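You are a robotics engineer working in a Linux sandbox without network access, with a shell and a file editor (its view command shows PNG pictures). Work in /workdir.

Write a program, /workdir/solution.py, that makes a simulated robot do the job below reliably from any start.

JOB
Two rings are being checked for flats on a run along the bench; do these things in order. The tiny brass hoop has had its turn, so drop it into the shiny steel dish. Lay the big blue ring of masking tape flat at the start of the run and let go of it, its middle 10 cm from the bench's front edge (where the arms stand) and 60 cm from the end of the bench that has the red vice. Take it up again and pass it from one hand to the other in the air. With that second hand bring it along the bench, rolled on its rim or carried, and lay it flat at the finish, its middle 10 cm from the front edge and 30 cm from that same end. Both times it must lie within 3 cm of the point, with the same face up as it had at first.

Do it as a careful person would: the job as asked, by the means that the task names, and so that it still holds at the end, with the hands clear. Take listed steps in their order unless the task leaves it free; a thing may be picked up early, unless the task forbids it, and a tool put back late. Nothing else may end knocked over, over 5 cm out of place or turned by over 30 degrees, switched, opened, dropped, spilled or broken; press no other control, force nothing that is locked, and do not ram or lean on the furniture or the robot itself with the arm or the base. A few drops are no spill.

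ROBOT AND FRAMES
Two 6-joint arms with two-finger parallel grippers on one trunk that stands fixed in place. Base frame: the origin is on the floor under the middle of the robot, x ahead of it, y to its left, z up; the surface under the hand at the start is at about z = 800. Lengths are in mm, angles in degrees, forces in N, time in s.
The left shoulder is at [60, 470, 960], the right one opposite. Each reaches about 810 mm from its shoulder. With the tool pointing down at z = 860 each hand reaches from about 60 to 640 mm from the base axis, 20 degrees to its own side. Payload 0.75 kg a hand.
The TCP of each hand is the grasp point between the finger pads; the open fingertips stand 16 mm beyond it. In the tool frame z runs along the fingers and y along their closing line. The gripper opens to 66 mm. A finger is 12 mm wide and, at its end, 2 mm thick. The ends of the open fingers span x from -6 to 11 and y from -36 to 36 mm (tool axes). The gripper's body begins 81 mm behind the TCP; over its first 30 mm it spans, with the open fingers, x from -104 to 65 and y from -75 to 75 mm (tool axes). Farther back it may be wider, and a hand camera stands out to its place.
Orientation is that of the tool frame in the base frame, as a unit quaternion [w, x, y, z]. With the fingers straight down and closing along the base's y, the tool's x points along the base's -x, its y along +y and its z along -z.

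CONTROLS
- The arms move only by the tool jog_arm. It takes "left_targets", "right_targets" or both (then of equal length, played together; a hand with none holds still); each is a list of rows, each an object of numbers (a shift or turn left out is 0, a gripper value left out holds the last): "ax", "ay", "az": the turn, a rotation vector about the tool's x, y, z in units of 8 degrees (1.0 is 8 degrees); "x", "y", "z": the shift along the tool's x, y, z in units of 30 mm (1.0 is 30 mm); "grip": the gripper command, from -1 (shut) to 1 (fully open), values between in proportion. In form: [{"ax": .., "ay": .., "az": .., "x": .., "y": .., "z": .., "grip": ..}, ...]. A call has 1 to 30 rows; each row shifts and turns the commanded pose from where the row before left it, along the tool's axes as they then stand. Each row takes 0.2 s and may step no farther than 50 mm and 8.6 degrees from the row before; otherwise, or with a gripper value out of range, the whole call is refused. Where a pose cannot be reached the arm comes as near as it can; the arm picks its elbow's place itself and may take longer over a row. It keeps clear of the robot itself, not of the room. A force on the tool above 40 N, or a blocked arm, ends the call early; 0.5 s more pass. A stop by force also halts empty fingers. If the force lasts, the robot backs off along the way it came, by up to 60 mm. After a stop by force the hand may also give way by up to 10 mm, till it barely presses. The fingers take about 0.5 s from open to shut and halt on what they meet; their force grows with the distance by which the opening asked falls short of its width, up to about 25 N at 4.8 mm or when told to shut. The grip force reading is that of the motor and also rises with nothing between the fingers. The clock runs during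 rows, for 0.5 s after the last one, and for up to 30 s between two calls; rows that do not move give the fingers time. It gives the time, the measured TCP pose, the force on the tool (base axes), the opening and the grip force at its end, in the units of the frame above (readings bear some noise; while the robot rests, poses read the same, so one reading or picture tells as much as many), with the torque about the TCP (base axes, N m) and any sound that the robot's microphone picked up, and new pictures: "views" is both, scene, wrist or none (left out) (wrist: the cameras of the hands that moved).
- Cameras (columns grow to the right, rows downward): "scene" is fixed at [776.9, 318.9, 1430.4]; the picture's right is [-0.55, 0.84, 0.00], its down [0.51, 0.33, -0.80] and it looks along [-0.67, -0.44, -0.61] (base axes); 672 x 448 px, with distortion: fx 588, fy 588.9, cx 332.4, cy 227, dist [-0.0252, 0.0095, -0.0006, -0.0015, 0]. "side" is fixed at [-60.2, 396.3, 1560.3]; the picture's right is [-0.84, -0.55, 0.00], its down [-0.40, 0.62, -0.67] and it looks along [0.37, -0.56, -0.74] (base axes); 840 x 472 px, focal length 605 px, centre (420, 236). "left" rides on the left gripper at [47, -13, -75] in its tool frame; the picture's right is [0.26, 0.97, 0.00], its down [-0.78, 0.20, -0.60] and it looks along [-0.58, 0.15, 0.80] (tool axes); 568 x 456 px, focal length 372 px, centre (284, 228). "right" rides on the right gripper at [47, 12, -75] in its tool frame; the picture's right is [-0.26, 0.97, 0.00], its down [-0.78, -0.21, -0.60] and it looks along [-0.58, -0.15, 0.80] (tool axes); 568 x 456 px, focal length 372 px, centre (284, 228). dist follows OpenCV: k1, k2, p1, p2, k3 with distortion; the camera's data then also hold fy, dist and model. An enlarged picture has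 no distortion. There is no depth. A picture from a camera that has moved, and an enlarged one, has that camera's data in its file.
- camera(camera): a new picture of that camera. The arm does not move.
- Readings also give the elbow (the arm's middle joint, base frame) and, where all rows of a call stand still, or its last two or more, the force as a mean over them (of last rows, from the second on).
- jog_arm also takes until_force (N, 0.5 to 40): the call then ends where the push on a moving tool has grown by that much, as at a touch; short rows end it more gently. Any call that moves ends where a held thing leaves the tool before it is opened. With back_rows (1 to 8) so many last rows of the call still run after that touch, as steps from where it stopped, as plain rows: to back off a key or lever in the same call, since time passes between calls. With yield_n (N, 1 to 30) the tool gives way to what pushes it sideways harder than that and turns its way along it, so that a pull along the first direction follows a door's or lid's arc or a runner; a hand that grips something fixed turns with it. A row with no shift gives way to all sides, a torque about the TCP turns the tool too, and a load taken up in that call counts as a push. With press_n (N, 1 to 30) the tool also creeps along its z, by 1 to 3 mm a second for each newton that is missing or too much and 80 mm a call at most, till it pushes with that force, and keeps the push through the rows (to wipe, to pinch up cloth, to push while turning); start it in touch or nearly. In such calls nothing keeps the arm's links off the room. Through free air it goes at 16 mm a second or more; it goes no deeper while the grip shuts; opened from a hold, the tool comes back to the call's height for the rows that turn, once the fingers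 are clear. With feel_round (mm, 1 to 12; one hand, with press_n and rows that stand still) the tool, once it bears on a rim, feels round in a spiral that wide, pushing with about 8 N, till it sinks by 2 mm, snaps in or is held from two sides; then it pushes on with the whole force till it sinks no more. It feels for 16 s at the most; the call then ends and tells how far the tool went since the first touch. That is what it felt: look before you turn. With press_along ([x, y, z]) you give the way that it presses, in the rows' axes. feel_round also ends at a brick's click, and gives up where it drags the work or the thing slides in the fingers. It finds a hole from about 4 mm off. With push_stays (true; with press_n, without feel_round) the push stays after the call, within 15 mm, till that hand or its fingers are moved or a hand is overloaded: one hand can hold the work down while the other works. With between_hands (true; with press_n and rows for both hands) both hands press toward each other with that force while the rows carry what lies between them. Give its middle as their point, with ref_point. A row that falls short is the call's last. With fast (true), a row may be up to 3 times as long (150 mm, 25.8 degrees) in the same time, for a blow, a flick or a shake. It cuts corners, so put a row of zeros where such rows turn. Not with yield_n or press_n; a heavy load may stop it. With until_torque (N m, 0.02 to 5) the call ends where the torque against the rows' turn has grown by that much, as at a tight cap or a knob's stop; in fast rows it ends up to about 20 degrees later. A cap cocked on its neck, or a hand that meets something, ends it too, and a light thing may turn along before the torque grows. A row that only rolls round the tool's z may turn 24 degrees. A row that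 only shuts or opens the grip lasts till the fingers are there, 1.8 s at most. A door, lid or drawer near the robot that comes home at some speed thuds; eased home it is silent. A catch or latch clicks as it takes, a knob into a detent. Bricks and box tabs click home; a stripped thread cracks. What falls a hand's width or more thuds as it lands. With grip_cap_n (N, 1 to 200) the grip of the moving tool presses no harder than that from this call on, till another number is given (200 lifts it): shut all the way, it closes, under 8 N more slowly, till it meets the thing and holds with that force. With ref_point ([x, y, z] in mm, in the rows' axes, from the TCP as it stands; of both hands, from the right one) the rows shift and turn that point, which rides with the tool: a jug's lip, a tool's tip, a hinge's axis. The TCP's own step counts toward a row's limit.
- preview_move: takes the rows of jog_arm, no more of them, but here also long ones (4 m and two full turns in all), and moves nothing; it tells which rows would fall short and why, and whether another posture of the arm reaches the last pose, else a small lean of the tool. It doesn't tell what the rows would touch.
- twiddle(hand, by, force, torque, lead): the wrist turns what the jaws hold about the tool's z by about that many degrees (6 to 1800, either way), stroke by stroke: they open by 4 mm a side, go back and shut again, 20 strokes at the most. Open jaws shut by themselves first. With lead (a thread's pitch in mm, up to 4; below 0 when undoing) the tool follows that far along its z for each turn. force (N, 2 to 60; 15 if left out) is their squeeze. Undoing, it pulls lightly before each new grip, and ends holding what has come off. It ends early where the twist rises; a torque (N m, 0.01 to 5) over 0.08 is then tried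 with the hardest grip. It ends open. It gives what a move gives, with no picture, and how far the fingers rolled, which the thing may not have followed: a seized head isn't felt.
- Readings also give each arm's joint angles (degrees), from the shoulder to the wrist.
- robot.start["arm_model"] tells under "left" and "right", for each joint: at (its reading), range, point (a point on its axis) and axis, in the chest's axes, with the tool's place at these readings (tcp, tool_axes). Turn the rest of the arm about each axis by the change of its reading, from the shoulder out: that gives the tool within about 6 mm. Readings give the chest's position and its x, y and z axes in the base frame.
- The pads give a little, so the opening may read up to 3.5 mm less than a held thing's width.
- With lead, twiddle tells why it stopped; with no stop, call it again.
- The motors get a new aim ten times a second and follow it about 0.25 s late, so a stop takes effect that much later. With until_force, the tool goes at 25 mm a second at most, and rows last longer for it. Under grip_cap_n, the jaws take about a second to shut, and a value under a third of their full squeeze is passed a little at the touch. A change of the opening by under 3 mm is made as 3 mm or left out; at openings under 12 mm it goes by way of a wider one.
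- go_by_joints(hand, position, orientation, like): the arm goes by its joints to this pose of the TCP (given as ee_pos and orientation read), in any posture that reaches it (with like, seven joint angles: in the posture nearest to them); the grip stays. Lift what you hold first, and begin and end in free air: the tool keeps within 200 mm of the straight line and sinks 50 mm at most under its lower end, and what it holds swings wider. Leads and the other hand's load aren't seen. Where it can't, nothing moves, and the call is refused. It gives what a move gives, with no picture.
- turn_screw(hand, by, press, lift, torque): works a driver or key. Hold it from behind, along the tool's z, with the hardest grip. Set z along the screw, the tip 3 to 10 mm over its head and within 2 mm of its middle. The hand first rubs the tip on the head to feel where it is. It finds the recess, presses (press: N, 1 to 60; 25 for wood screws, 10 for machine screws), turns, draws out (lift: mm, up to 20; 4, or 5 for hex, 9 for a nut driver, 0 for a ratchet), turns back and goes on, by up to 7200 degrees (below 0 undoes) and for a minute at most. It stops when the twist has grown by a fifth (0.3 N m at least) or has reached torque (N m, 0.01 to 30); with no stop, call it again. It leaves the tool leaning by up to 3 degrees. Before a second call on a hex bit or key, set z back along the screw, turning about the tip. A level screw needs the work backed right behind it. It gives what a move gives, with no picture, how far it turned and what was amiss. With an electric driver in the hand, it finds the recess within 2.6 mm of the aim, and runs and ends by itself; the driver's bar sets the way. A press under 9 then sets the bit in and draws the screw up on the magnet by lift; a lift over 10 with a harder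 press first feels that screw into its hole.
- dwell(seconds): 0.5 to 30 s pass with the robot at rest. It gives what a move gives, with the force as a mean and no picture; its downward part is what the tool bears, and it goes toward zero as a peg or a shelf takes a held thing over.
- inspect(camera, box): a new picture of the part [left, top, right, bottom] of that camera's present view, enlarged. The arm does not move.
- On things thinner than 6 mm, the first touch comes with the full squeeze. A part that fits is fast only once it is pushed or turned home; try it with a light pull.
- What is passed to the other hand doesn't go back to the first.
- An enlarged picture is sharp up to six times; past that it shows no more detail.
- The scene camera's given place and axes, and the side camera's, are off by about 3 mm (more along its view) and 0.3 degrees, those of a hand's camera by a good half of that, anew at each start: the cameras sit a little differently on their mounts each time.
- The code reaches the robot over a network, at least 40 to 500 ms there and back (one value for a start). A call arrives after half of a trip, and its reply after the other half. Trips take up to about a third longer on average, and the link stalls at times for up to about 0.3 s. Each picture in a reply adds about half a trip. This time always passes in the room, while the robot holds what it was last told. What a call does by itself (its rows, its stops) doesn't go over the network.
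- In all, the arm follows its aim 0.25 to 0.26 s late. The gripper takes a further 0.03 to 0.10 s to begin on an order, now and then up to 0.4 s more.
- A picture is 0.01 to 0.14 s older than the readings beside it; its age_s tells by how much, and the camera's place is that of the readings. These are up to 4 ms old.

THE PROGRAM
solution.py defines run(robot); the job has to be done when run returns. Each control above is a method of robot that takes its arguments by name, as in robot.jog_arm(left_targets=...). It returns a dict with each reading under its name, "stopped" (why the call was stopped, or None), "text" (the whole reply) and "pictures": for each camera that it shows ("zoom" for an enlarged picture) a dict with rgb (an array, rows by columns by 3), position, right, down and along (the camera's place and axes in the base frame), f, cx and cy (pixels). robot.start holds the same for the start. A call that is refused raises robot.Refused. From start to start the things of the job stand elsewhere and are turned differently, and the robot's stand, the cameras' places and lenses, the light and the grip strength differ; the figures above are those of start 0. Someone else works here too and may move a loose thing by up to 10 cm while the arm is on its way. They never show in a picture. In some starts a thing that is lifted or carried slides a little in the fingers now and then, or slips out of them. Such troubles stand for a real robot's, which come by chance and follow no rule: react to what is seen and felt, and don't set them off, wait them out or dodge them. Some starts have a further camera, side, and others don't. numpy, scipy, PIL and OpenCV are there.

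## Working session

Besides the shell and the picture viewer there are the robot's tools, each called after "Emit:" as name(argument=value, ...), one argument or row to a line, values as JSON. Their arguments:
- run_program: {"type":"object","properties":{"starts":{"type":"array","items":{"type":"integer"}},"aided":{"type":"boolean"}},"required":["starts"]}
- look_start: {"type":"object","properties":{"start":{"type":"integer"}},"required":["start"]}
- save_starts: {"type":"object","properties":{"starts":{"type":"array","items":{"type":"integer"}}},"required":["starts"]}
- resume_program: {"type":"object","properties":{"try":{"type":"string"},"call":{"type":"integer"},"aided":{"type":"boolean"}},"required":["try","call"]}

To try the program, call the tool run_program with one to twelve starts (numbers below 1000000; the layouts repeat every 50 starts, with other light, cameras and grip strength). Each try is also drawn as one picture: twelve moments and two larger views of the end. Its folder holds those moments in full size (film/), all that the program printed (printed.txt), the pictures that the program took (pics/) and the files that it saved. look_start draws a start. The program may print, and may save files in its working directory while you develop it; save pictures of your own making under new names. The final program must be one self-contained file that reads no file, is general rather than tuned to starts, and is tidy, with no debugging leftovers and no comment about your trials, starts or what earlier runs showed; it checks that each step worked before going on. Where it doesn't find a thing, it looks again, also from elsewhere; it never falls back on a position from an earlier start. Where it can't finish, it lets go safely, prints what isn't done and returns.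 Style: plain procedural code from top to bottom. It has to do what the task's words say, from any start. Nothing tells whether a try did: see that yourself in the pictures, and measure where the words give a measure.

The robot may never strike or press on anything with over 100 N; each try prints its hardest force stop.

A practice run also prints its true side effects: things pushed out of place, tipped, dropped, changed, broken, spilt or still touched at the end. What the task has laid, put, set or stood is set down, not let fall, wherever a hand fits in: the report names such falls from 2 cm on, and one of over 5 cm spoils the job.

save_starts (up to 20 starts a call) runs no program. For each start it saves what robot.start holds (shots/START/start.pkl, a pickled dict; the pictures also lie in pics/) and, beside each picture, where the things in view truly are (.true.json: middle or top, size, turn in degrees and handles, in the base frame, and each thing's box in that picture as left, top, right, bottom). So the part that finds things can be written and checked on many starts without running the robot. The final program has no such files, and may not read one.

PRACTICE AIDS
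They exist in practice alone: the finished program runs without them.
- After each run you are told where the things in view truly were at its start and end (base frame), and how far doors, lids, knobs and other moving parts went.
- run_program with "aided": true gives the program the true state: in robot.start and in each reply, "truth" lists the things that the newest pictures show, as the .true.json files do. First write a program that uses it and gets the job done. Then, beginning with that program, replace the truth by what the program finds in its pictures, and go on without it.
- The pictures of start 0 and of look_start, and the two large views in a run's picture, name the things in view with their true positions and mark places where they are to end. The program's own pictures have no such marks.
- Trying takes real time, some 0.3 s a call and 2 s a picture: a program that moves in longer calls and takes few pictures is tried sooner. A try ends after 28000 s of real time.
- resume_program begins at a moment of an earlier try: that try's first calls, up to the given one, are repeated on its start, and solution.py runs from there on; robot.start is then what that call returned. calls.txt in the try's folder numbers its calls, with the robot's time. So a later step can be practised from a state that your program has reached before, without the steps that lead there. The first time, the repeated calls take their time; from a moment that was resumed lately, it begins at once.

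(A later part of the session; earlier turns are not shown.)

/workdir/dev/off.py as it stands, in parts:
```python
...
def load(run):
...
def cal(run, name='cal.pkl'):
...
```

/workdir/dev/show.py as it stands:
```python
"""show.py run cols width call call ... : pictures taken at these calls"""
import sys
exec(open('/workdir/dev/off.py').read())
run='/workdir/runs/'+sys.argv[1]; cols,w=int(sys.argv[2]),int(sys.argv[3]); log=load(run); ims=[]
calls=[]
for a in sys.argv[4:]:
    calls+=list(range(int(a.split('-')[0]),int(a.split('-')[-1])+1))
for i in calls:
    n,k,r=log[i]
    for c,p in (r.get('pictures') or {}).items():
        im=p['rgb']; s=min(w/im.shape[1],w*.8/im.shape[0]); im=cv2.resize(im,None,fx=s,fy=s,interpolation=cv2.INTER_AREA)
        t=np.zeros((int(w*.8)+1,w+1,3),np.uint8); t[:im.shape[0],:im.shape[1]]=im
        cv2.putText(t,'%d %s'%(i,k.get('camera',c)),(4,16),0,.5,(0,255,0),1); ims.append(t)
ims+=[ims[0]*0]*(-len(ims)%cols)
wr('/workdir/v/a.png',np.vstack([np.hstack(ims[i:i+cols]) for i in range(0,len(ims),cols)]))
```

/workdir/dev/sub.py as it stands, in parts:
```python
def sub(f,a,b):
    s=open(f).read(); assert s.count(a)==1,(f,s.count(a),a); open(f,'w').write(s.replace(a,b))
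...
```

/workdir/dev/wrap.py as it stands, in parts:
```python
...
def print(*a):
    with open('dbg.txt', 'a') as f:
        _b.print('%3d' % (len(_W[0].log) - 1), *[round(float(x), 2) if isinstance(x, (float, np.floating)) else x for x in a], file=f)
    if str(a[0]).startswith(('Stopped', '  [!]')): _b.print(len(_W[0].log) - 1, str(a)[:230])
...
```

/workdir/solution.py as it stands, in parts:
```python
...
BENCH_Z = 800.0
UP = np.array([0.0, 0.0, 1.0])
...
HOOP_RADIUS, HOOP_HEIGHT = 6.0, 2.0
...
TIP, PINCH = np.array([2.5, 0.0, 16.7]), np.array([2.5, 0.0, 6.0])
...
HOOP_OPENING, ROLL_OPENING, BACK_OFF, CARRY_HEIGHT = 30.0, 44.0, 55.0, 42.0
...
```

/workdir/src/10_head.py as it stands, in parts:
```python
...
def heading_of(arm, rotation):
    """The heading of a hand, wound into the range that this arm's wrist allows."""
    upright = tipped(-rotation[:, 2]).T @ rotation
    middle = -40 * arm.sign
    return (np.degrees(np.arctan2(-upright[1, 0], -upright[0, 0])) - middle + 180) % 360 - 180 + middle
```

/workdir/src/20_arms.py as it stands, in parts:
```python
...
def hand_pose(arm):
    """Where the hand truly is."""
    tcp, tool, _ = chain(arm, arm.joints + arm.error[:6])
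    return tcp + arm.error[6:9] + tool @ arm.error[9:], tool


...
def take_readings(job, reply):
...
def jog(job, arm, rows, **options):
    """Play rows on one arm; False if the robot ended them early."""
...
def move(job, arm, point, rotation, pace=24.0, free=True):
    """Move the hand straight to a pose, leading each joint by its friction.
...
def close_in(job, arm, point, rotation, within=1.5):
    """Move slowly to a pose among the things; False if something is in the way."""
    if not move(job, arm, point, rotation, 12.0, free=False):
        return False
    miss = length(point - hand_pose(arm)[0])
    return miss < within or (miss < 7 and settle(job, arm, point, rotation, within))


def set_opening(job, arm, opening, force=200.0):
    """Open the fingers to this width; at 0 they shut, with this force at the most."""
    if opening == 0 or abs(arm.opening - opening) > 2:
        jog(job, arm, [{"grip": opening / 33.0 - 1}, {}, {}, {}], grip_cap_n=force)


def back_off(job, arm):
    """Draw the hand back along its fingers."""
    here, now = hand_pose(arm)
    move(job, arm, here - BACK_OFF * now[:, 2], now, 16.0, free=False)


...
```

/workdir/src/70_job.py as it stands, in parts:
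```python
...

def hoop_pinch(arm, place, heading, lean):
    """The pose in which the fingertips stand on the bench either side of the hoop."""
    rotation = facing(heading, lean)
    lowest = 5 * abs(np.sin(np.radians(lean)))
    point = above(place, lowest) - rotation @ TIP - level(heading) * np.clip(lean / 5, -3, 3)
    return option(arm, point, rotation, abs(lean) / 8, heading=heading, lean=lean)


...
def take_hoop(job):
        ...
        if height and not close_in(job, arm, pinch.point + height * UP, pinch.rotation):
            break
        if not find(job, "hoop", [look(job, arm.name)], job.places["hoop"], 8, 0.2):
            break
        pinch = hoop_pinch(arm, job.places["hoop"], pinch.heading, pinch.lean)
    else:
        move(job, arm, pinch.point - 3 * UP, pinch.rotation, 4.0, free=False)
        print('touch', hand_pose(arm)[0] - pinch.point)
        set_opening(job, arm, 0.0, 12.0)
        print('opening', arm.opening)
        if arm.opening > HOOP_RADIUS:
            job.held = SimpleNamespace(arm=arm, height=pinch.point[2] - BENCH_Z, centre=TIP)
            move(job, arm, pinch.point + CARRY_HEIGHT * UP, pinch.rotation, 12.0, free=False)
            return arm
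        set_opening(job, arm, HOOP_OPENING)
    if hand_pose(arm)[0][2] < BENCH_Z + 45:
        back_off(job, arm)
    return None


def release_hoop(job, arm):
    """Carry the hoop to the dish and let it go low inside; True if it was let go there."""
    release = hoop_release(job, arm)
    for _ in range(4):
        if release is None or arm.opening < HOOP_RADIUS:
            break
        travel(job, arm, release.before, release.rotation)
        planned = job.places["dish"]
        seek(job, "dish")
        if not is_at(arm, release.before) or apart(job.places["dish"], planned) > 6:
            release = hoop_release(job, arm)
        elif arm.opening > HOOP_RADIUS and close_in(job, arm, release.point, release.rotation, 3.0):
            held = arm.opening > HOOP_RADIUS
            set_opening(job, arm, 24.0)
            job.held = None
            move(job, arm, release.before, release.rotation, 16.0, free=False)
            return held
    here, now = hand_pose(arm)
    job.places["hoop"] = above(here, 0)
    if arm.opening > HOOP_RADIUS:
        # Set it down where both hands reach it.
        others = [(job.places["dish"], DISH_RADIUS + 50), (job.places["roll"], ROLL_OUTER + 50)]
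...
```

View /workdir/v/a.png

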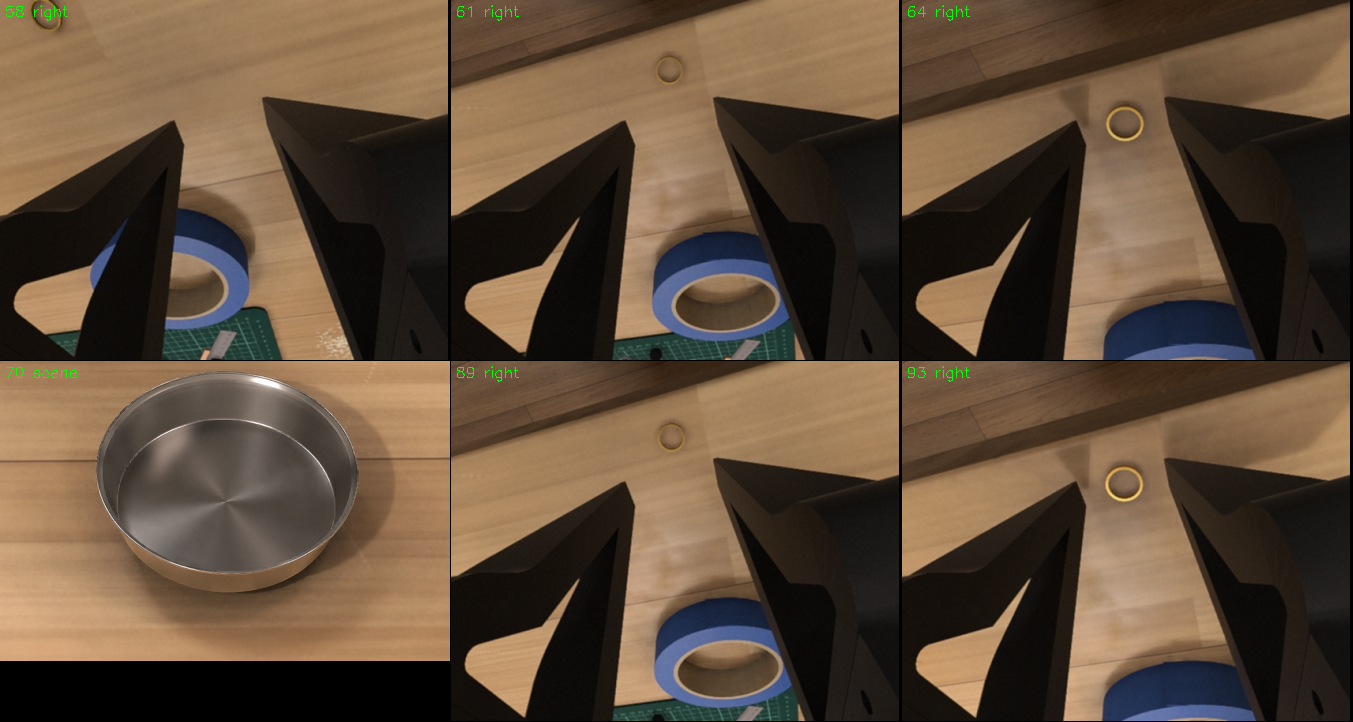

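```bash
cd /workdir; cat > /tmp/x.py <<'E'
exec(open('/workdir/dev/off.py').read())
import pickle
for run,cs in (('008_start14',(62,63,65,66,67,68,94,95,96)),('008_start19',(54,55,56,136,137,138)),('008_start18',(47,48,49,50)),('008_start3',(47,48,49,50))):
    log=pickle.load(open('/workdir/runs/'+run+'/log.pkl','rb'))
    print(run)
    for i in cs:
        n,k,r=log[i]
        if 'left_ee_pos' not in r: continue
        h='left' if 'left_targets' in k else 'right'
        print(i,r['clock'],h,len(k[h+'_targets']),{a:b for a,b in k.items() if 'targets' not in a},r[h+'_ee_pos'],r[h+'_wrist_force'],r[h+'_opening'],r[h+'_grasp_force'])
E
python /tmp/x.py
```

```text
008_start14
62 172.4 right 10 {} [311.9, -303.2, 821.9] [1.7, 0.4, 6.3] 30.0 0.1
63 174.1 right 4 {} [311.0, -304.6, 820.8] [1.8, 3.0, 5.4] 30.0 0.1
65 177.1 right 7 {} [310.4, -304.8, 815.8] [-8.0, -5.8, 15.4] 30.2 0.5
66 183.8 right 4 {'grip_cap_n': 12.0} [311.0, -305.4, 815.4] [-4.2, -2.7, 20.7] 25.6 9.4
67 186.5 right 9 {} [311.8, -303.9, 858.6] [-0.7, 0.5, -10.6] 0.0 5.6
68 191.5 right 20 {} [363.5, -61.1, 904.1] [-11.8, -16.1, -2.6] 0.0 5.8
94 238.5 right 7 {} [311.5, -304.3, 815.6] [-1.0, 1.7, 17.3] 30.4 1.3
95 245.1 right 4 {'grip_cap_n': 12.0} [312.0, -307.8, 815.6] [-7.6, -8.7, 22.2] 22.4 9.7
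96 247.8 right 9 {} [312.7, -303.8, 858.0] [1.0, -0.5, -9.7] 0.0 13.5
008_start19
54 144.5 right 7 {} [270.1, -241.6, 816.8] [2.5, 1.5, 18.6] 29.4 0.1
55 150.8 right 4 {'grip_cap_n': 12.0} [270.1, -241.1, 816.8] [2.7, 2.8, 20.4] 23.0 9.2
56 153.3 right 9 {} [270.8, -240.4, 860.4] [0.0, -0.7, -10.3] 0.0 7.5
136 289.8 right 7 {} [270.4, -240.5, 817.1] [0.2, 2.5, 17.0] 29.4 0.0
137 296.6 right 4 {'grip_cap_n': 12.0} [270.6, -241.2, 817.0] [-1.9, 0.3, 20.1] 17.3 9.6
138 299.1 right 9 {} [266.7, -243.0, 857.8] [-0.8, -0.3, -10.9] 12.2 10.5
008_start18
48 131.3 right 7 {} [340.0, -179.2, 816.3] [0.4, 0.6, 10.1] 29.7 0.0
49 134.8 right 4 {'grip_cap_n': 12.0} [340.1, -178.6, 816.4] [-1.2, 0.8, 10.5] 11.8 12.0
50 137.2 right 9 {} [338.4, -180.0, 855.3] [0.7, -1.0, -8.7] 11.8 11.0
008_start3
48 130.1 left 7 {} [303.3, 49.0, 814.4] [0.1, 0.9, 7.3] 30.0 0.0
49 133.0 left 4 {'grip_cap_n': 12.0} [303.1, 48.8, 814.3] [-0.8, 1.1, 9.2] 12.2 10.8
50 135.6 left 9 {} [303.0, 48.9, 856.9] [-1.1, 1.1, -9.1] 12.2 11.1
```

```bash
cd /workdir; cat dev/sub.py; cat > /tmp/e.py <<'E'
exec(open('/workdir/dev/sub.py').read())
sub('src/70_job.py','''        set_opening(job, arm, 0.0, 12.0)
        print('opening', arm.opening)
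        if arm.opening > HOOP_RADIUS:
            job.held = SimpleNamespace(arm=arm, height=pinch.point[2] - BENCH_Z, centre=TIP)
            move(job, arm, pinch.point + CARRY_HEIGHT * UP, pinch.rotation, 12.0, free=False)
            return arm
        set_opening(job, arm, HOOP_OPENING)
''','''        set_opening(job, arm, 0.0, 18.0)
        print('opening', arm.opening)
        for _ in range(8):
            # Fingers that drag on the bench stop short of the hoop.
            if arm.opening > 2 * HOOP_RADIUS + 1.5:
                ease(job, arm, 0.8)
                print('eased', arm.opening, hand_pose(arm)[0] - pinch.point)
        if grips_hoop(arm):
            job.held = SimpleNamespace(arm=arm, height=pinch.point[2] - BENCH_Z, centre=TIP)
            move(job, arm, pinch.point + CARRY_HEIGHT * UP, pinch.rotation, 12.0, free=False)
            if grips_hoop(arm):
                return arm
            job.held = None
        set_opening(job, arm, HOOP_OPENING)
''')
sub('src/70_job.py','''def hoop_pinch(''','''def grips_hoop(arm):
    return HOOP_RADIUS < arm.opening < 2 * HOOP_RADIUS + 3


def hoop_pinch(''')
sub('src/70_job.py','''        if release is None or arm.opening < HOOP_RADIUS:''','''        if release is None or not grips_hoop(arm):''')
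sub('src/70_job.py','''        elif arm.opening > HOOP_RADIUS and close_in(job, arm, release.point, release.rotation, 3.0):
            held = arm.opening > HOOP_RADIUS
''','''        elif grips_hoop(arm) and close_in(job, arm, release.point, release.rotation, 3.0):
            held = grips_hoop(arm)
''')
sub('src/70_job.py','''    if arm.opening > HOOP_RADIUS:
        # Set''','''    if grips_hoop(arm):
        # Set''')
sub('src/20_arms.py','''def back_off(''','''def ease(job, arm, distance):
    """Press less on the bench: raise the command by this much, and give the fingers time."""
    arm.aim = (arm.aim[0] + distance * UP, arm.aim[1])
    jog(job, arm, [dict(zip("xyz", (distance * arm.aim[1][2] / 30).tolist())), {}, {}])


def back_off(''')
E
python /tmp/e.py; cat src/*.py dev/wrap.py > solution.py; python -c "
import pickle,glob
for n in range(20):
    s=pickle.load(open(f'shots/{n}/start.pkl','rb')); print(n,list(s['pictures']),end='; ')
"; ls shots
```

```text
def sub(f,a,b):
    s=open(f).read(); assert s.count(a)==1,(f,s.count(a),a); open(f,'w').write(s.replace(a,b))
def between(f,a,b,new):
    s=open(f).read(); i=s.index(a); j=s.index(b,i) if b else len(s); open(f,'w').write(s[:i]+new+s[j:])
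0 ['scene', 'right', 'left', 'side']; 1 ['scene', 'right', 'left', 'side']; 2 ['scene', 'right', 'left', 'side']; 3 ['scene', 'right', 'left', 'side']; 4 ['scene', 'right', 'left', 'side']; 5 ['scene', 'right', 'left', 'side']; 6 ['scene', 'right', 'left', 'side']; 7 ['scene', 'right', 'left', 'side']; 8 ['scene', 'right', 'left', 'side']; 9 ['scene', 'right', 'left', 'side']; 10 ['scene', 'right', 'left', 'side']; 11 ['scene', 'right', 'left', 'side']; 12 ['scene', 'right', 'left', 'side']; 13 ['scene', 'right', 'left', 'side']; 14 ['scene', 'right', 'left', 'side']; 15 ['scene', 'right', 'left', 'side']; 16 ['scene', 'right', 'left', 'side']; 17 ['scene', 'right', 'left', 'side']; 18 ['scene', 'right', 'left', 'side']; 19 ['scene', 'right', 'left', 'side']; 0
1
10
11
12
13
14
15
16
17
18
19
2
3
4
5
6
7
8
9
```

Emit:
run_program(
  starts=[14,19,1,2,4,5],
  aided=true,
)

```text
start 14: the program ran to its end; ended at 376 s after 185 calls; force stops 0; side effects: none; picture: runs/009_start14/film.png
truly, at the start (base frame, mm): mast hoop middle [356.0, -235.0, 801.0], turned 72.0 degrees; parts dish top [447.0, -85.0, 810.0], turned -130.0 degrees; masking tape middle [483.0, -307.0, 812.0], turned -87.0 degrees; bench front strip top [420.0, -550.0, 800.0], turned -90.0 degrees; steel parts dish middle [447.0, -85.0, 815.0], turned -130.0 degrees
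truly, at the end (base frame, mm): mast hoop middle [449.0, -81.0, 811.0], turned 118.0 degrees; parts dish top [447.0, -85.0, 810.0], turned -130.0 degrees; masking tape middle [391.0, 97.0, 812.0], turned -91.0 degrees; bench front strip top [420.0, -550.0, 800.0], turned -90.0 degrees; pin vice middle [621.0, -409.0, 810.0], turned -22.0 degrees; glue tube cap middle [636.0, -379.0, 810.0], turned -141.0 degrees; vice knob middle [596.0, 240.0, 830.0], turned to 0.0 degrees (shut 0.0, open 2160.0); glue tube middle [648.0, -394.0, 807.0], turned -141.0 degrees; walnut batten middle [641.0, -563.0, 804.0], turned -129.0 degrees; marker cap middle [655.0, -324.0, 807.0], turned 156.0 degrees; steel rule middle [661.0, -330.0, 803.0], turned 151.0 degrees; nail file middle [682.0, -451.0, 805.0], turned -12.0 degrees; fighting top middle [680.0, -503.0, 805.0], turned -86.0 degrees; black bottle cap middle [689.0, -425.0, 807.0], turned -90.0 degrees; vice jaw middle [663.0, 240.0, 844.0], slid to 0.0 (shut 0.0, open 18.0); paper scrap middle [695.0, -402.0, 804.0], its own corners [[670.0, -390.0, 803.0], [674.0, -437.0, 803.0], [734.0, -412.0, 804.0], [714.0, -381.0, 806.0]], 100% lying open
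truly, parts that move: vice knob turns from 0 (shut) to 2160 (open) degrees: 0 at the start, 0 to 0 on the way, 0 at the end; vice jaw slides from 0 (shut) to 18 (open) mm: 0 at the start, 0 to 0 on the way, 0 at the end; sanding disc turns from 0 (shut) to 360 (open) degrees: 0 at the start, 0 to 0 on the way, 0 at the end
cpu 37 s

start 19: the program ran to its end; ended at 374 s after 202 calls; force stops 0; side effects: none; picture: runs/009_start19/film.png
truly, at the start (base frame, mm): mast hoop middle [319.0, -166.0, 801.0], turned 73.0 degrees; parts dish top [333.0, -61.0, 810.0], turned 4.0 degrees; masking tape middle [450.0, -190.0, 812.0], turned -90.0 degrees; bench front strip top [370.0, -500.0, 800.0], turned -90.0 degrees; steel parts dish middle [333.0, -61.0, 815.0], turned 4.0 degrees; vice knob middle [546.0, 290.0, 830.0], turned to 0.0 degrees (shut 0.0, open 2160.0); vice jaw middle [613.0, 290.0, 844.0], slid to 0.0 (shut 0.0, open 18.0); pin vice middle [571.0, -359.0, 810.0], turned -22.0 degrees; glue tube cap middle [586.0, -329.0, 810.0], turned -141.0 degrees; marker cap middle [605.0, -273.0, 807.0], turned 156.0 degrees; glue tube middle [598.0, -344.0, 807.0], turned -141.0 degrees; steel rule middle [611.0, -280.0, 803.0], turned 151.0 degrees; pencil middle [675.0, -50.0, 804.0], turned -86.0 degrees; black bottle cap middle [639.0, -375.0, 807.0], turned -90.0 degrees; flat marker middle [657.0, -297.0, 807.0], turned 156.0 degrees; lime strip middle [656.0, -318.0, 804.0], turned 151.0 degrees
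truly, at the end (base frame, mm): mast hoop middle [336.0, -32.0, 811.0], turned 129.0 degrees; parts dish top [336.0, -39.0, 810.0], turned 3.0 degrees; masking tape middle [341.0, 147.0, 812.0], turned -97.0 degrees; bench front strip top [370.0, -500.0, 800.0], turned -90.0 degrees; vice knob middle [546.0, 290.0, 830.0], turned to 0.0 degrees (shut 0.0, open 2160.0); pin vice middle [571.0, -359.0, 810.0], turned -22.0 degrees; walnut batten middle [591.0, -513.0, 804.0], turned -129.0 degrees; glue tube cap middle [586.0, -329.0, 810.0], turned -141.0 degrees; glue tube middle [598.0, -344.0, 807.0], turned -141.0 degrees; vice jaw middle [613.0, 290.0, 844.0], slid to 0.0 (shut 0.0, open 18.0); fighting top middle [631.0, -453.0, 805.0], turned -86.0 degrees; nail file middle [632.0, -401.0, 805.0], turned -12.0 degrees; black bottle cap middle [639.0, -375.0, 807.0], turned -90.0 degrees; marker cap middle [605.0, -273.0, 807.0], turned 156.0 degrees; steel rule middle [611.0, -280.0, 803.0], turned 151.0 degrees; paper scrap middle [645.0, -352.0, 804.0], its own corners [[620.0, -340.0, 803.0], [624.0, -387.0, 803.0], [684.0, -362.0, 804.0], [665.0, -331.0, 806.0]], 100% lying open
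truly, parts that move: vice knob turns from 0 (shut) to 2160 (open) degrees: 0 at the start, 0 to 0 on the way, 0 at the end; vice jaw slides from 0 (shut) to 18 (open) mm: 0 at the start, 0 to 0 on the way, 0 at the end
cpu 34 s

start 1: the program ran to its end; ended at 346 s after 176 calls; force stops 0; side effects: none; picture: runs/009_start1/film.png
truly, at the start (base frame, mm): mast hoop middle [344.0, 91.0, 801.0], turned -170.0 degrees; parts dish top [404.0, -27.0, 810.0], turned 24.0 degrees; masking tape middle [433.0, -192.0, 812.0], turned -74.0 degrees; bench front strip top [370.0, -500.0, 800.0], turned -90.0 degrees; steel parts dish middle [404.0, -27.0, 815.0], turned 24.0 degrees; vice knob middle [546.0, 290.0, 830.0], turned to 0.0 degrees (shut 0.0, open 2160.0); vice jaw middle [613.0, 290.0, 844.0], slid to 0.0 (shut 0.0, open 18.0); marker cap middle [605.0, -274.0, 807.0], turned 156.0 degrees; glue tube cap middle [586.0, -329.0, 810.0], turned -141.0 degrees; pin vice middle [571.0, -359.0, 810.0], turned -22.0 degrees; steel rule middle [611.0, -280.0, 803.0], turned 151.0 degrees; glue tube middle [598.0, -344.0, 807.0], turned -141.0 degrees; flat marker middle [657.0, -297.0, 807.0], turned 156.0 degrees; pencil middle [675.0, -50.0, 804.0], turned -86.0 degrees; lime strip middle [656.0, -318.0, 804.0], turned 151.0 degrees
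truly, at the end (base frame, mm): mast hoop middle [398.0, -21.0, 811.0], turned 136.0 degrees; parts dish top [404.0, -27.0, 810.0], turned 24.0 degrees; masking tape middle [342.0, 148.0, 812.0], turned -79.0 degrees; bench front strip top [370.0, -500.0, 800.0], turned -90.0 degrees; vice knob middle [546.0, 290.0, 830.0], turned to 0.0 degrees (shut 0.0, open 2160.0); pin vice middle [571.0, -359.0, 810.0], turned -22.0 degrees; walnut batten middle [591.0, -513.0, 804.0], turned -129.0 degrees; glue tube cap middle [586.0, -329.0, 810.0], turned -141.0 degrees; glue tube middle [598.0, -344.0, 807.0], turned -141.0 degrees; vice jaw middle [613.0, 290.0, 844.0], slid to 0.0 (shut 0.0, open 18.0); fighting top middle [630.0, -453.0, 805.0], turned -86.0 degrees; nail file middle [632.0, -401.0, 805.0], turned -12.0 degrees; black bottle cap middle [639.0, -375.0, 807.0], turned -90.0 degrees; marker cap middle [605.0, -274.0, 807.0], turned 156.0 degrees; steel rule middle [611.0, -280.0, 803.0], turned 151.0 degrees; paper scrap middle [645.0, -352.0, 804.0], its own corners [[620.0, -340.0, 803.0], [624.0, -387.0, 803.0], [684.0, -362.0, 804.0], [664.0, -331.0, 806.0]], 100% lying open
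truly, parts that move: vice knob turns from 0 (shut) to 2160 (open) degrees: 0 at the start, 0 to 0 on the way, 0 at the end; vice jaw slides from 0 (shut) to 18 (open) mm: 0 at the start, 0 to 0 on the way, 0 at the end
cpu 34 s

start 2: the program ran to its end; ended at 301 s after 179 calls; force stops 0; side effects: none; picture: runs/009_start2/film.png
truly, at the start (base frame, mm): mast hoop middle [236.0, -52.0, 801.0], turned 90.0 degrees; parts dish top [444.0, -9.0, 810.0], turned -170.0 degrees; masking tape middle [397.0, -266.0, 812.0], turned 3.0 degrees; bench front strip top [320.0, -500.0, 800.0], turned -90.0 degrees; pin vice middle [521.0, -359.0, 810.0], turned -22.0 degrees; glue tube cap middle [536.0, -329.0, 810.0], turned -141.0 degrees; marker cap middle [555.0, -273.0, 807.0], turned 156.0 degrees; steel parts dish middle [444.0, -9.0, 815.0], turned -170.0 degrees; glue tube middle [548.0, -344.0, 807.0], turned -141.0 degrees; steel rule middle [561.0, -280.0, 803.0], turned 151.0 degrees; black bottle cap middle [589.0, -375.0, 807.0], turned -90.0 degrees; paper scrap middle [595.0, -352.0, 804.0], its own corners [[570.0, -340.0, 803.0], [574.0, -387.0, 803.0], [634.0, -362.0, 804.0], [615.0, -331.0, 806.0]], 100% lying open; nail file middle [582.0, -401.0, 805.0], turned -12.0 degrees; lime strip middle [606.0, -318.0, 804.0], turned 151.0 degrees; flat marker middle [607.0, -297.0, 807.0], turned 156.0 degrees; narrow lime strip middle [624.0, -335.0, 804.0], turned 151.0 degrees
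truly, at the end (base frame, mm): mast hoop middle [439.0, -15.0, 811.0], turned 139.0 degrees; parts dish top [444.0, -9.0, 810.0], turned -170.0 degrees; masking tape middle [293.0, 146.0, 812.0], turned -19.0 degrees; bench front strip top [320.0, -500.0, 800.0], turned -90.0 degrees; vice knob middle [496.0, 290.0, 830.0], turned to 0.0 degrees (shut 0.0, open 2160.0); pin vice middle [521.0, -359.0, 810.0], turned -22.0 degrees; walnut batten middle [541.0, -513.0, 804.0], turned -129.0 degrees; glue tube cap middle [536.0, -329.0, 810.0], turned -141.0 degrees; glue tube middle [548.0, -344.0, 807.0], turned -141.0 degrees; vice jaw middle [563.0, 290.0, 844.0], slid to 0.0 (shut 0.0, open 18.0); fighting top middle [581.0, -453.0, 805.0], turned -86.0 degrees; nail file middle [582.0, -401.0, 805.0], turned -12.0 degrees; black bottle cap middle [589.0, -375.0, 807.0], turned -90.0 degrees; marker cap middle [555.0, -273.0, 807.0], turned 156.0 degrees; steel rule middle [561.0, -280.0, 803.0], turned 151.0 degrees; paper scrap middle [595.0, -352.0, 804.0], its own corners [[570.0, -340.0, 803.0], [574.0, -387.0, 803.0], [634.0, -362.0, 804.0], [615.0, -331.0, 806.0]], 100% lying open
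truly, parts that move: vice knob turns from 0 (shut) to 2160 (open) degrees: 0 at the start, 0 to 0 on the way, 0 at the end; vice jaw slides from 0 (shut) to 18 (open) mm: 0 at the start, 0 to 0 on the way, 0 at the end; sanding disc turns from 0 (shut) to 360 (open) degrees: 0 at the start, 0 to 0 on the way, 0 at the end; sander switch turns from -12 (shut) to 12 (open) degrees: -12 at the start, -12 to -12 on the way, -12 at the end
cpu 34 s

start 4: the program ran to its end; ended at 375 s after 190 calls; force stops 0; side effects: none; picture: runs/009_start4/film.png
truly, at the start (base frame, mm): mast hoop middle [270.0, 68.0, 801.0], turned 130.0 degrees; parts dish top [422.0, 0.0, 810.0], turned -107.0 degrees; masking tape middle [440.0, -228.0, 812.0], turned 96.0 degrees; bench front strip top [370.0, -500.0, 800.0], turned -90.0 degrees; steel parts dish middle [422.0, 0.0, 815.0], turned -107.0 degrees; marker cap middle [605.0, -273.0, 807.0], turned 156.0 degrees; vice knob middle [546.0, 290.0, 830.0], turned to 0.0 degrees (shut 0.0, open 2160.0); glue tube cap middle [586.0, -329.0, 810.0], turned -141.0 degrees; pin vice middle [571.0, -359.0, 810.0], turned -22.0 degrees; steel rule middle [611.0, -280.0, 803.0], turned 151.0 degrees; glue tube middle [598.0, -344.0, 807.0], turned -141.0 degrees
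truly, at the end (base frame, mm): mast hoop middle [443.0, 26.0, 811.0], turned 47.0 degrees; parts dish top [444.0, 19.0, 810.0], turned -137.0 degrees; masking tape middle [342.0, 148.0, 812.0], turned 84.0 degrees; bench front strip top [370.0, -500.0, 800.0], turned -90.0 degrees; vice knob middle [546.0, 290.0, 830.0], turned to 0.0 degrees (shut 0.0, open 2160.0); pin vice middle [571.0, -359.0, 810.0], turned -22.0 degrees; walnut batten middle [591.0, -513.0, 804.0], turned -129.0 degrees; glue tube cap middle [586.0, -329.0, 810.0], turned -141.0 degrees; glue tube middle [598.0, -344.0, 807.0], turned -141.0 degrees; vice jaw middle [613.0, 290.0, 844.0], slid to 0.0 (shut 0.0, open 18.0); fighting top middle [631.0, -453.0, 805.0], turned -86.0 degrees; nail file middle [632.0, -401.0, 805.0], turned -12.0 degrees; black bottle cap middle [639.0, -375.0, 807.0], turned -90.0 degrees; marker cap middle [605.0, -273.0, 807.0], turned 156.0 degrees; steel rule middle [611.0, -280.0, 803.0], turned 151.0 degrees; paper scrap middle [645.0, -352.0, 804.0], its own corners [[620.0, -340.0, 803.0], [624.0, -387.0, 803.0], [684.0, -362.0, 804.0], [665.0, -331.0, 806.0]], 100% lying open
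truly, parts that move: vice knob turns from 0 (shut) to 2160 (open) degrees: 0 at the start, 0 to 0 on the way, 0 at the end; vice jaw slides from 0 (shut) to 18 (open) mm: 0 at the start, 0 to 0 on the way, 0 at the end
114 ('  [!]', 'stopped in row 7 (right hand): the held thing left the tool; the commanded pose is now the measured one', ['stopped in row 7 (right hand): the held thing left the tool; the commanded pose is now the measured one'])
cpu 33 s

start 5: the program ran to its end; ended at 339 s after 184 calls; force stops 0; side effects: none; picture: runs/009_start5/film.png
truly, at the start (base frame, mm): mast hoop middle [212.0, -6.0, 801.0], turned 80.0 degrees; parts dish top [415.0, 8.0, 810.0], turned -57.0 degrees; masking tape middle [393.0, -159.0, 812.0], turned 86.0 degrees; bench front strip top [320.0, -500.0, 800.0], turned -90.0 degrees; steel parts dish middle [415.0, 8.0, 815.0], turned -57.0 degrees; vice knob middle [496.0, 290.0, 830.0], turned to 0.0 degrees (shut 0.0, open 2160.0); vice jaw middle [563.0, 290.0, 844.0], slid to 0.0 (shut 0.0, open 18.0); marker cap middle [555.0, -274.0, 807.0], turned 156.0 degrees; steel rule middle [561.0, -280.0, 803.0], turned 151.0 degrees; glue tube cap middle [536.0, -329.0, 810.0], turned -141.0 degrees; pin vice middle [521.0, -359.0, 810.0], turned -22.0 degrees; pencil middle [625.0, -50.0, 804.0], turned -86.0 degrees; glue tube middle [548.0, -344.0, 807.0], turned -141.0 degrees; flat marker middle [607.0, -297.0, 807.0], turned 156.0 degrees; lime strip middle [606.0, -318.0, 804.0], turned 151.0 degrees; paper scrap middle [595.0, -352.0, 804.0], its own corners [[570.0, -340.0, 803.0], [574.0, -387.0, 803.0], [634.0, -362.0, 804.0], [614.0, -331.0, 806.0]], 100% lying open
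truly, at the end (base frame, mm): mast hoop middle [415.0, 8.0, 811.0], turned 28.0 degrees; parts dish top [415.0, 8.0, 810.0], turned -57.0 degrees; masking tape middle [293.0, 147.0, 812.0], turned 53.0 degrees; bench front strip top [320.0, -500.0, 800.0], turned -90.0 degrees; vice knob middle [496.0, 290.0, 830.0], turned to 0.0 degrees (shut 0.0, open 2160.0); pin vice middle [521.0, -359.0, 810.0], turned -22.0 degrees; walnut batten middle [541.0, -513.0, 804.0], turned -129.0 degrees; glue tube cap middle [536.0, -329.0, 810.0], turned -141.0 degrees; glue tube middle [548.0, -344.0, 807.0], turned -141.0 degrees; vice jaw middle [563.0, 290.0, 844.0], slid to 0.0 (shut 0.0, open 18.0); fighting top middle [580.0, -453.0, 805.0], turned -86.0 degrees; nail file middle [582.0, -401.0, 805.0], turned -12.0 degrees; black bottle cap middle [589.0, -375.0, 807.0], turned -90.0 degrees; marker cap middle [555.0, -274.0, 807.0], turned 156.0 degrees; paper scrap middle [595.0, -352.0, 804.0], its own corners [[570.0, -340.0, 803.0], [574.0, -387.0, 803.0], [634.0, -362.0, 804.0], [614.0, -331.0, 806.0]], 100% lying open; steel rule middle [561.0, -280.0, 803.0], turned 151.0 degrees
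truly, parts that move: vice knob turns from 0 (shut) to 2160 (open) degrees: 0 at the start, 0 to 0 on the way, 0 at the end; vice jaw slides from 0 (shut) to 18 (open) mm: 0 at the start, 0 to 0 on the way, 0 at the end; sanding disc turns from 0 (shut) to 360 (open) degrees: 0 at the start, 0 to 0 on the way, 0 at the end
cpu 31 s
```

```bash
cd /workdir; cat runs/009_start4/dbg.txt | cut -c1-200; for r in runs/009_start{14,19,1,2,5}; do echo $r; grep -E 'touch|opening|eased' $r/dbg.txt | head -40; done
```

```text
 33 vice 7038.0 10242
 37 corner [242.2 446.5 800. ] [-0. -1.  0.] [array([ 0. ,  0.1,  0.3,  0. ,  1. ,  0.1,  6. , -2.8,  0.2,  0.2,  0.2, -0.2]), array([-0. ,  0.1, -0.4, -0.2, -1.3, -1.6, -5.8, -3.1,  0.8, -0. , -0.2, 
 37 find dish 4.06 [422.9  -2.5 800. ]
 37 find roll 15.51 [ 441.1 -231.2  800. ]
 37 find hoop 2.95 [271.1  65.4 800. ]
 37 Done: finding the bench and the things.
 37 pinch left 0 0 1.09
 41 find hoop 0.63 [269.9  64.9 800. ]
 45 find hoop 0.62 [269.5  65.1 800. ]
 46 touch [ 0.4 -0.3 -0.6]
 47 opening 12.1
 52 find dish 0.85 [422.  -3. 800.]
 60 find dish 1.57 [424.1  -2.  800. ]
 60 find hoop in dish 1.01 [418.5   3.7 800. ]
 60 Done: dropping the hoop into the dish.
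 60 take right 15 0 1 0.01
 70 find roll 10.01 [ 441.3 -231.1  800. ]
 74 find roll 7.05 [ 441.5 -231.   800. ]
 80 held 15.6 (array([-3.6, -0.9, -1.6]), array([-0.1, -0.1,  0. ]))
 80 lay [ 341.3 -153.7  800. ] 14.89 0.0
 85 held 15.2 (array([ 0.5, -0. ,  8.7]), array([ 0.3,  1.1, -0. ]))
 89 held 15.2 (array([ 0. , -0.2, -0. ]), array([ 0. , -0.1, -0. ]))
 92 find dish 1.19 [422.2  -3.5 800. ]
 97 held 15.2 (array([0.8, 0.3, 4.2]), array([-0. ,  1.5,  0. ]))
 98 down [ 1.2  0.8 -0.2]
103 find roll 10.57 [ 342.3 -152.4  800. ]
103 lies 1.46 [0. 0. 1.]
103 Done: laying the roll at the start.
103 take right -90 35.0 -1 0.3
108 find roll 10.61 [ 342.4 -152.4  800. ]
112 find roll 7.23 [ 342.4 -152.2  800. ]
114   [!] stopped in row 7 (right hand): the held thing left the tool; the commanded pose is now the measured one ['stopped in row 7 (right hand): the held thing left the tool; the commanded pose is n
117 find roll 9.12 [ 337.7 -145.7  800. ]
117 take right -90 35.0 -1 0.05
123 find roll 10.56 [ 337.8 -145.7  800. ]
127 find roll 7.18 [ 337.7 -145.5  800. ]
132 held 19.8 (array([-3.6,  1.6, -2.8]), array([0.4, 0.2, 0.3]))
132 meet [ 341.3 -133.7  800. ] 90 0.23
136 held 19.8 (array([ 0.2,  0.3, -0. ]), array([-0.,  0.,  0.]))
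143 held 19.8 (array([ 0. , -0. ,  0.1]), array([-0.2,  0.1, -0.1]))
148 held 19.8 (array([ 0. , -0.1,  0.1]), array([0.1, 0.2, 0.1]))
153 taker 19.1 19.8
160 held 18.9 (array([-3.4,  1. , -1.1]), array([-0.5,  1.3, -0.3]))
160 Done: passing the roll from hand to hand.
160 lay [341.7 146.3 800. ] 74.66 0.17
167 held 18.3 (array([ 1. , -0.5,  1.4]), array([-0.4,  4.2, -0.3]))
170 find dish 1.25 [443.9  15.7 800. ]
174 held 18.3 (array([-0.3, -0. ,  0. ]), array([-0.1, -0.1, -0.1]))
175 down [ 1.1 -1.  -0.1]
180 find roll 7.21 [343.3 145.3 800. ]
180 lies 1.58 [0. 0. 1.]
180 Done: laying the roll at the finish.
185 find dish 1.51 [445.8  17.3 800. ]
185 find hoop in dish 0.91 [444.1  23.9 800. ]
189 find roll 8.8 [343.1 145.  800. ]
189 lies 1.75 [0. 0. 1.]
189 Done: the last check.
runs/009_start14
 53 touch [-1.   0.2  0.3]
 54 opening 12.0
runs/009_start19
 47 touch [ 1.3  1.2 -0.2]
 48 opening 11.9
runs/009_start1
 50 touch [-0.9 -0.7 -0.5]
 51 opening 12.2
runs/009_start2
 56 touch [ 0.5  0.4 -1.3]
 57 opening 12.2
runs/009_start5
 53 touch [-0.4 -0.7  0.1]
 54 opening 12.1
```

View /workdir/runs/009_start4/film.png

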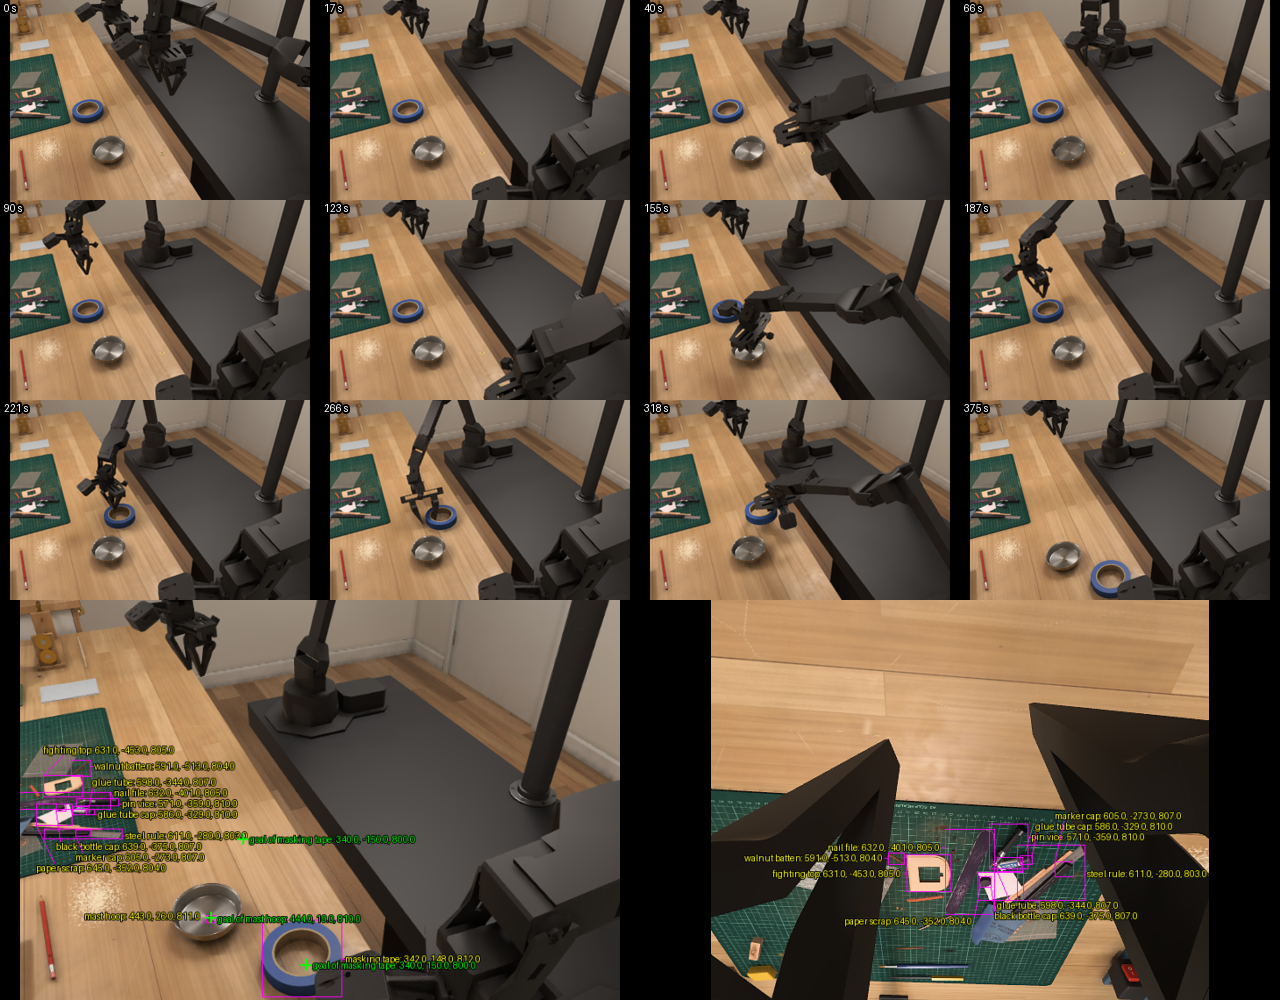

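```bash
cd /workdir; python dev/show.py 009_start4 4 340 141-143 158-160 165-170; cat > /tmp/x.py <<'E'
exec(open('/workdir/dev/off.py').read())
job,V,T=cal('/workdir/runs/009_start4')
for i in list(range(112,115))+list(range(148,178)):
    n,k,r=job.log[i]
    if 'left_ee_pos' not in r: continue
    take_readings(job,r)
    h='left' if 'left_targets' in k else 'right'
    p,R=hand_pose(job.arms[h])
    print(i,r['clock'],h,len(k[h+'_targets']),p,R[:,2],round(heading_of(job.arms[h],R)),r[h+'_wrist_force'],r[h+'_opening'],r[h+'_grasp_force'],[l for l in r['text'].split('\n') if 'sound' in l or 'heard' in l])
print(job.log[114][2]['text'])
E
python /tmp/x.py
```

```text
113 249.6 right 4 [ 389.3 -157.4  820.3] [ 0.   0.6 -0.8] -90 [-9.9, -7.2, 4.4] 19.8 33.2 []
114 252.0 right 7 [ 390.3 -157.4  861.9] [ 0.   0.6 -0.8] -90 [-2.8, -0.9, -0.5] 0.0 25.7 []
149 299.0 left 11 [ 293.7 -128.9  860.4] [-0.  -0.6 -0.8] 90 [-7.8, 18.2, 2.2] 43.7 0.1 []
150 300.8 left 4 [ 294.5 -129.1  861.3] [ 0.  -0.6 -0.8] 90 [-4.0, 8.9, 0.9] 43.7 0.0 []
151 302.5 left 4 [ 294.9 -128.3  857.3] [-0.  -0.6 -0.8] 90 [3.9, -10.0, 2.7] 43.7 0.0 []
152 304.3 left 4 [ 294.4 -127.   858.5] [-0.  -0.6 -0.8] 90 [-4.8, 11.0, -1.7] 43.7 0.0 []
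153 306.1 left 4 [ 293.  -128.1  859.1] [-0.  -0.6 -0.8] 88 [-3.2, 5.3, -0.4] 19.1 32.8 []
154 308.2 right 4 [ 387.  -133.1  859.4] [ 0.   0.6 -0.8] -90 [-8.2, -6.7, 2.7] 43.8 0.1 []
155 311.0 right 9 [ 387.1 -163.5  906.9] [ 0.   0.6 -0.8] -90 [12.9, 8.8, -5.4] 43.8 0.1 []
156 317.9 right 30 [ 328.2 -437.4 1020.4] [ 0.  0. -1.] 19 [1.3, 1.4, -9.0] 43.8 0.0 []
157 319.6 right 4 [ 327.8 -440.2 1022.3] [ 0.  0. -1.] 20 [4.5, 1.3, -7.6] 43.8 0.0 []
161 328.2 left 29 [292.1 162.8 853.7] [-0.2 -0.5 -0.8] 75 [9.1, -8.9, -3.2] 18.3 33.0 []
162 329.9 left 4 [294.1 163.5 860.1] [-0.1 -0.5 -0.8] 75 [-0.5, -0.9, -6.0] 18.3 32.6 []
163 331.7 left 4 [296.  157.5 863. ] [-0.1 -0.5 -0.8] 74 [-6.9, 6.6, 3.4] 18.3 33.6 []
164 333.4 left 4 [298.  159.7 861.9] [-0.1 -0.5 -0.8] 74 [-8.8, 4.9, 2.3] 18.3 33.1 []
171 339.5 left 8 [297.5 161.7 826.5] [-0.1 -0.5 -0.9] 75 [2.2, -1.1, 5.6] 18.3 32.8 []
175 343.8 left 7 [298.5 159.9 820.5] [-0.1 -0.5 -0.9] 75 [2.3, 2.5, 9.6] 18.3 32.3 []
176 347.0 left 4 [298.4 158.9 821.5] [-0.1 -0.5 -0.9] 75 [2.9, -2.7, 1.5] 44.3 0.0 []
177 349.7 left 9 [304.6 186.7 869.4] [-0.1 -0.5 -0.9] 75 [0.3, -1.9, -10.6] 44.3 0.1 []
clock: 252.0
left_ee_pos: [325.5, 441.9, 1023.1]
left_orientation: [0.016, 0.173, 0.985, -0.007]
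left_wrist_force: [-4.3, -0.2, -4.0]
left_mean force: [6.82, -1.96, -2.68]
left_torque: [0.07, -0.37, 0.02]
left_opening: 65.7
left_grasp_force: 0.0
left_joint angles: [5.3, -18.0, 0.0, 115.8, 1.0, 80.5, -14.8]
left_elbow: [23.9, 473.2, 1264.0]
right_ee_pos: [390.0, -155.0, 861.4]
right_orientation: [-0.224, 0.681, 0.667, 0.203]
right_wrist_force: [-2.8, -0.9, -0.5]
right_mean force: [-1.44, 0.65, -10.43]
right_torque: [0.0, -0.35, -0.21]
right_opening: 0.0
right_grasp_force: 25.7
right_joint angles: [30.9, 20.7, 0.0, 109.9, 48.9, 42.2, 86.8]
right_elbow: [199.0, -387.0, 1220.1]
right joints allow a turn about the tool's z of: [80.0, -260.0]
chest position: [0.1, 0.2, 960.0]
chest axes: [[1.0, 0.0, 0.0], [0.0, 1.0, 0.0], [0.0, 0.0, 1.0]]
stopped in row 7 (right hand): the held thing left the tool; the commanded pose is now the measured one
```

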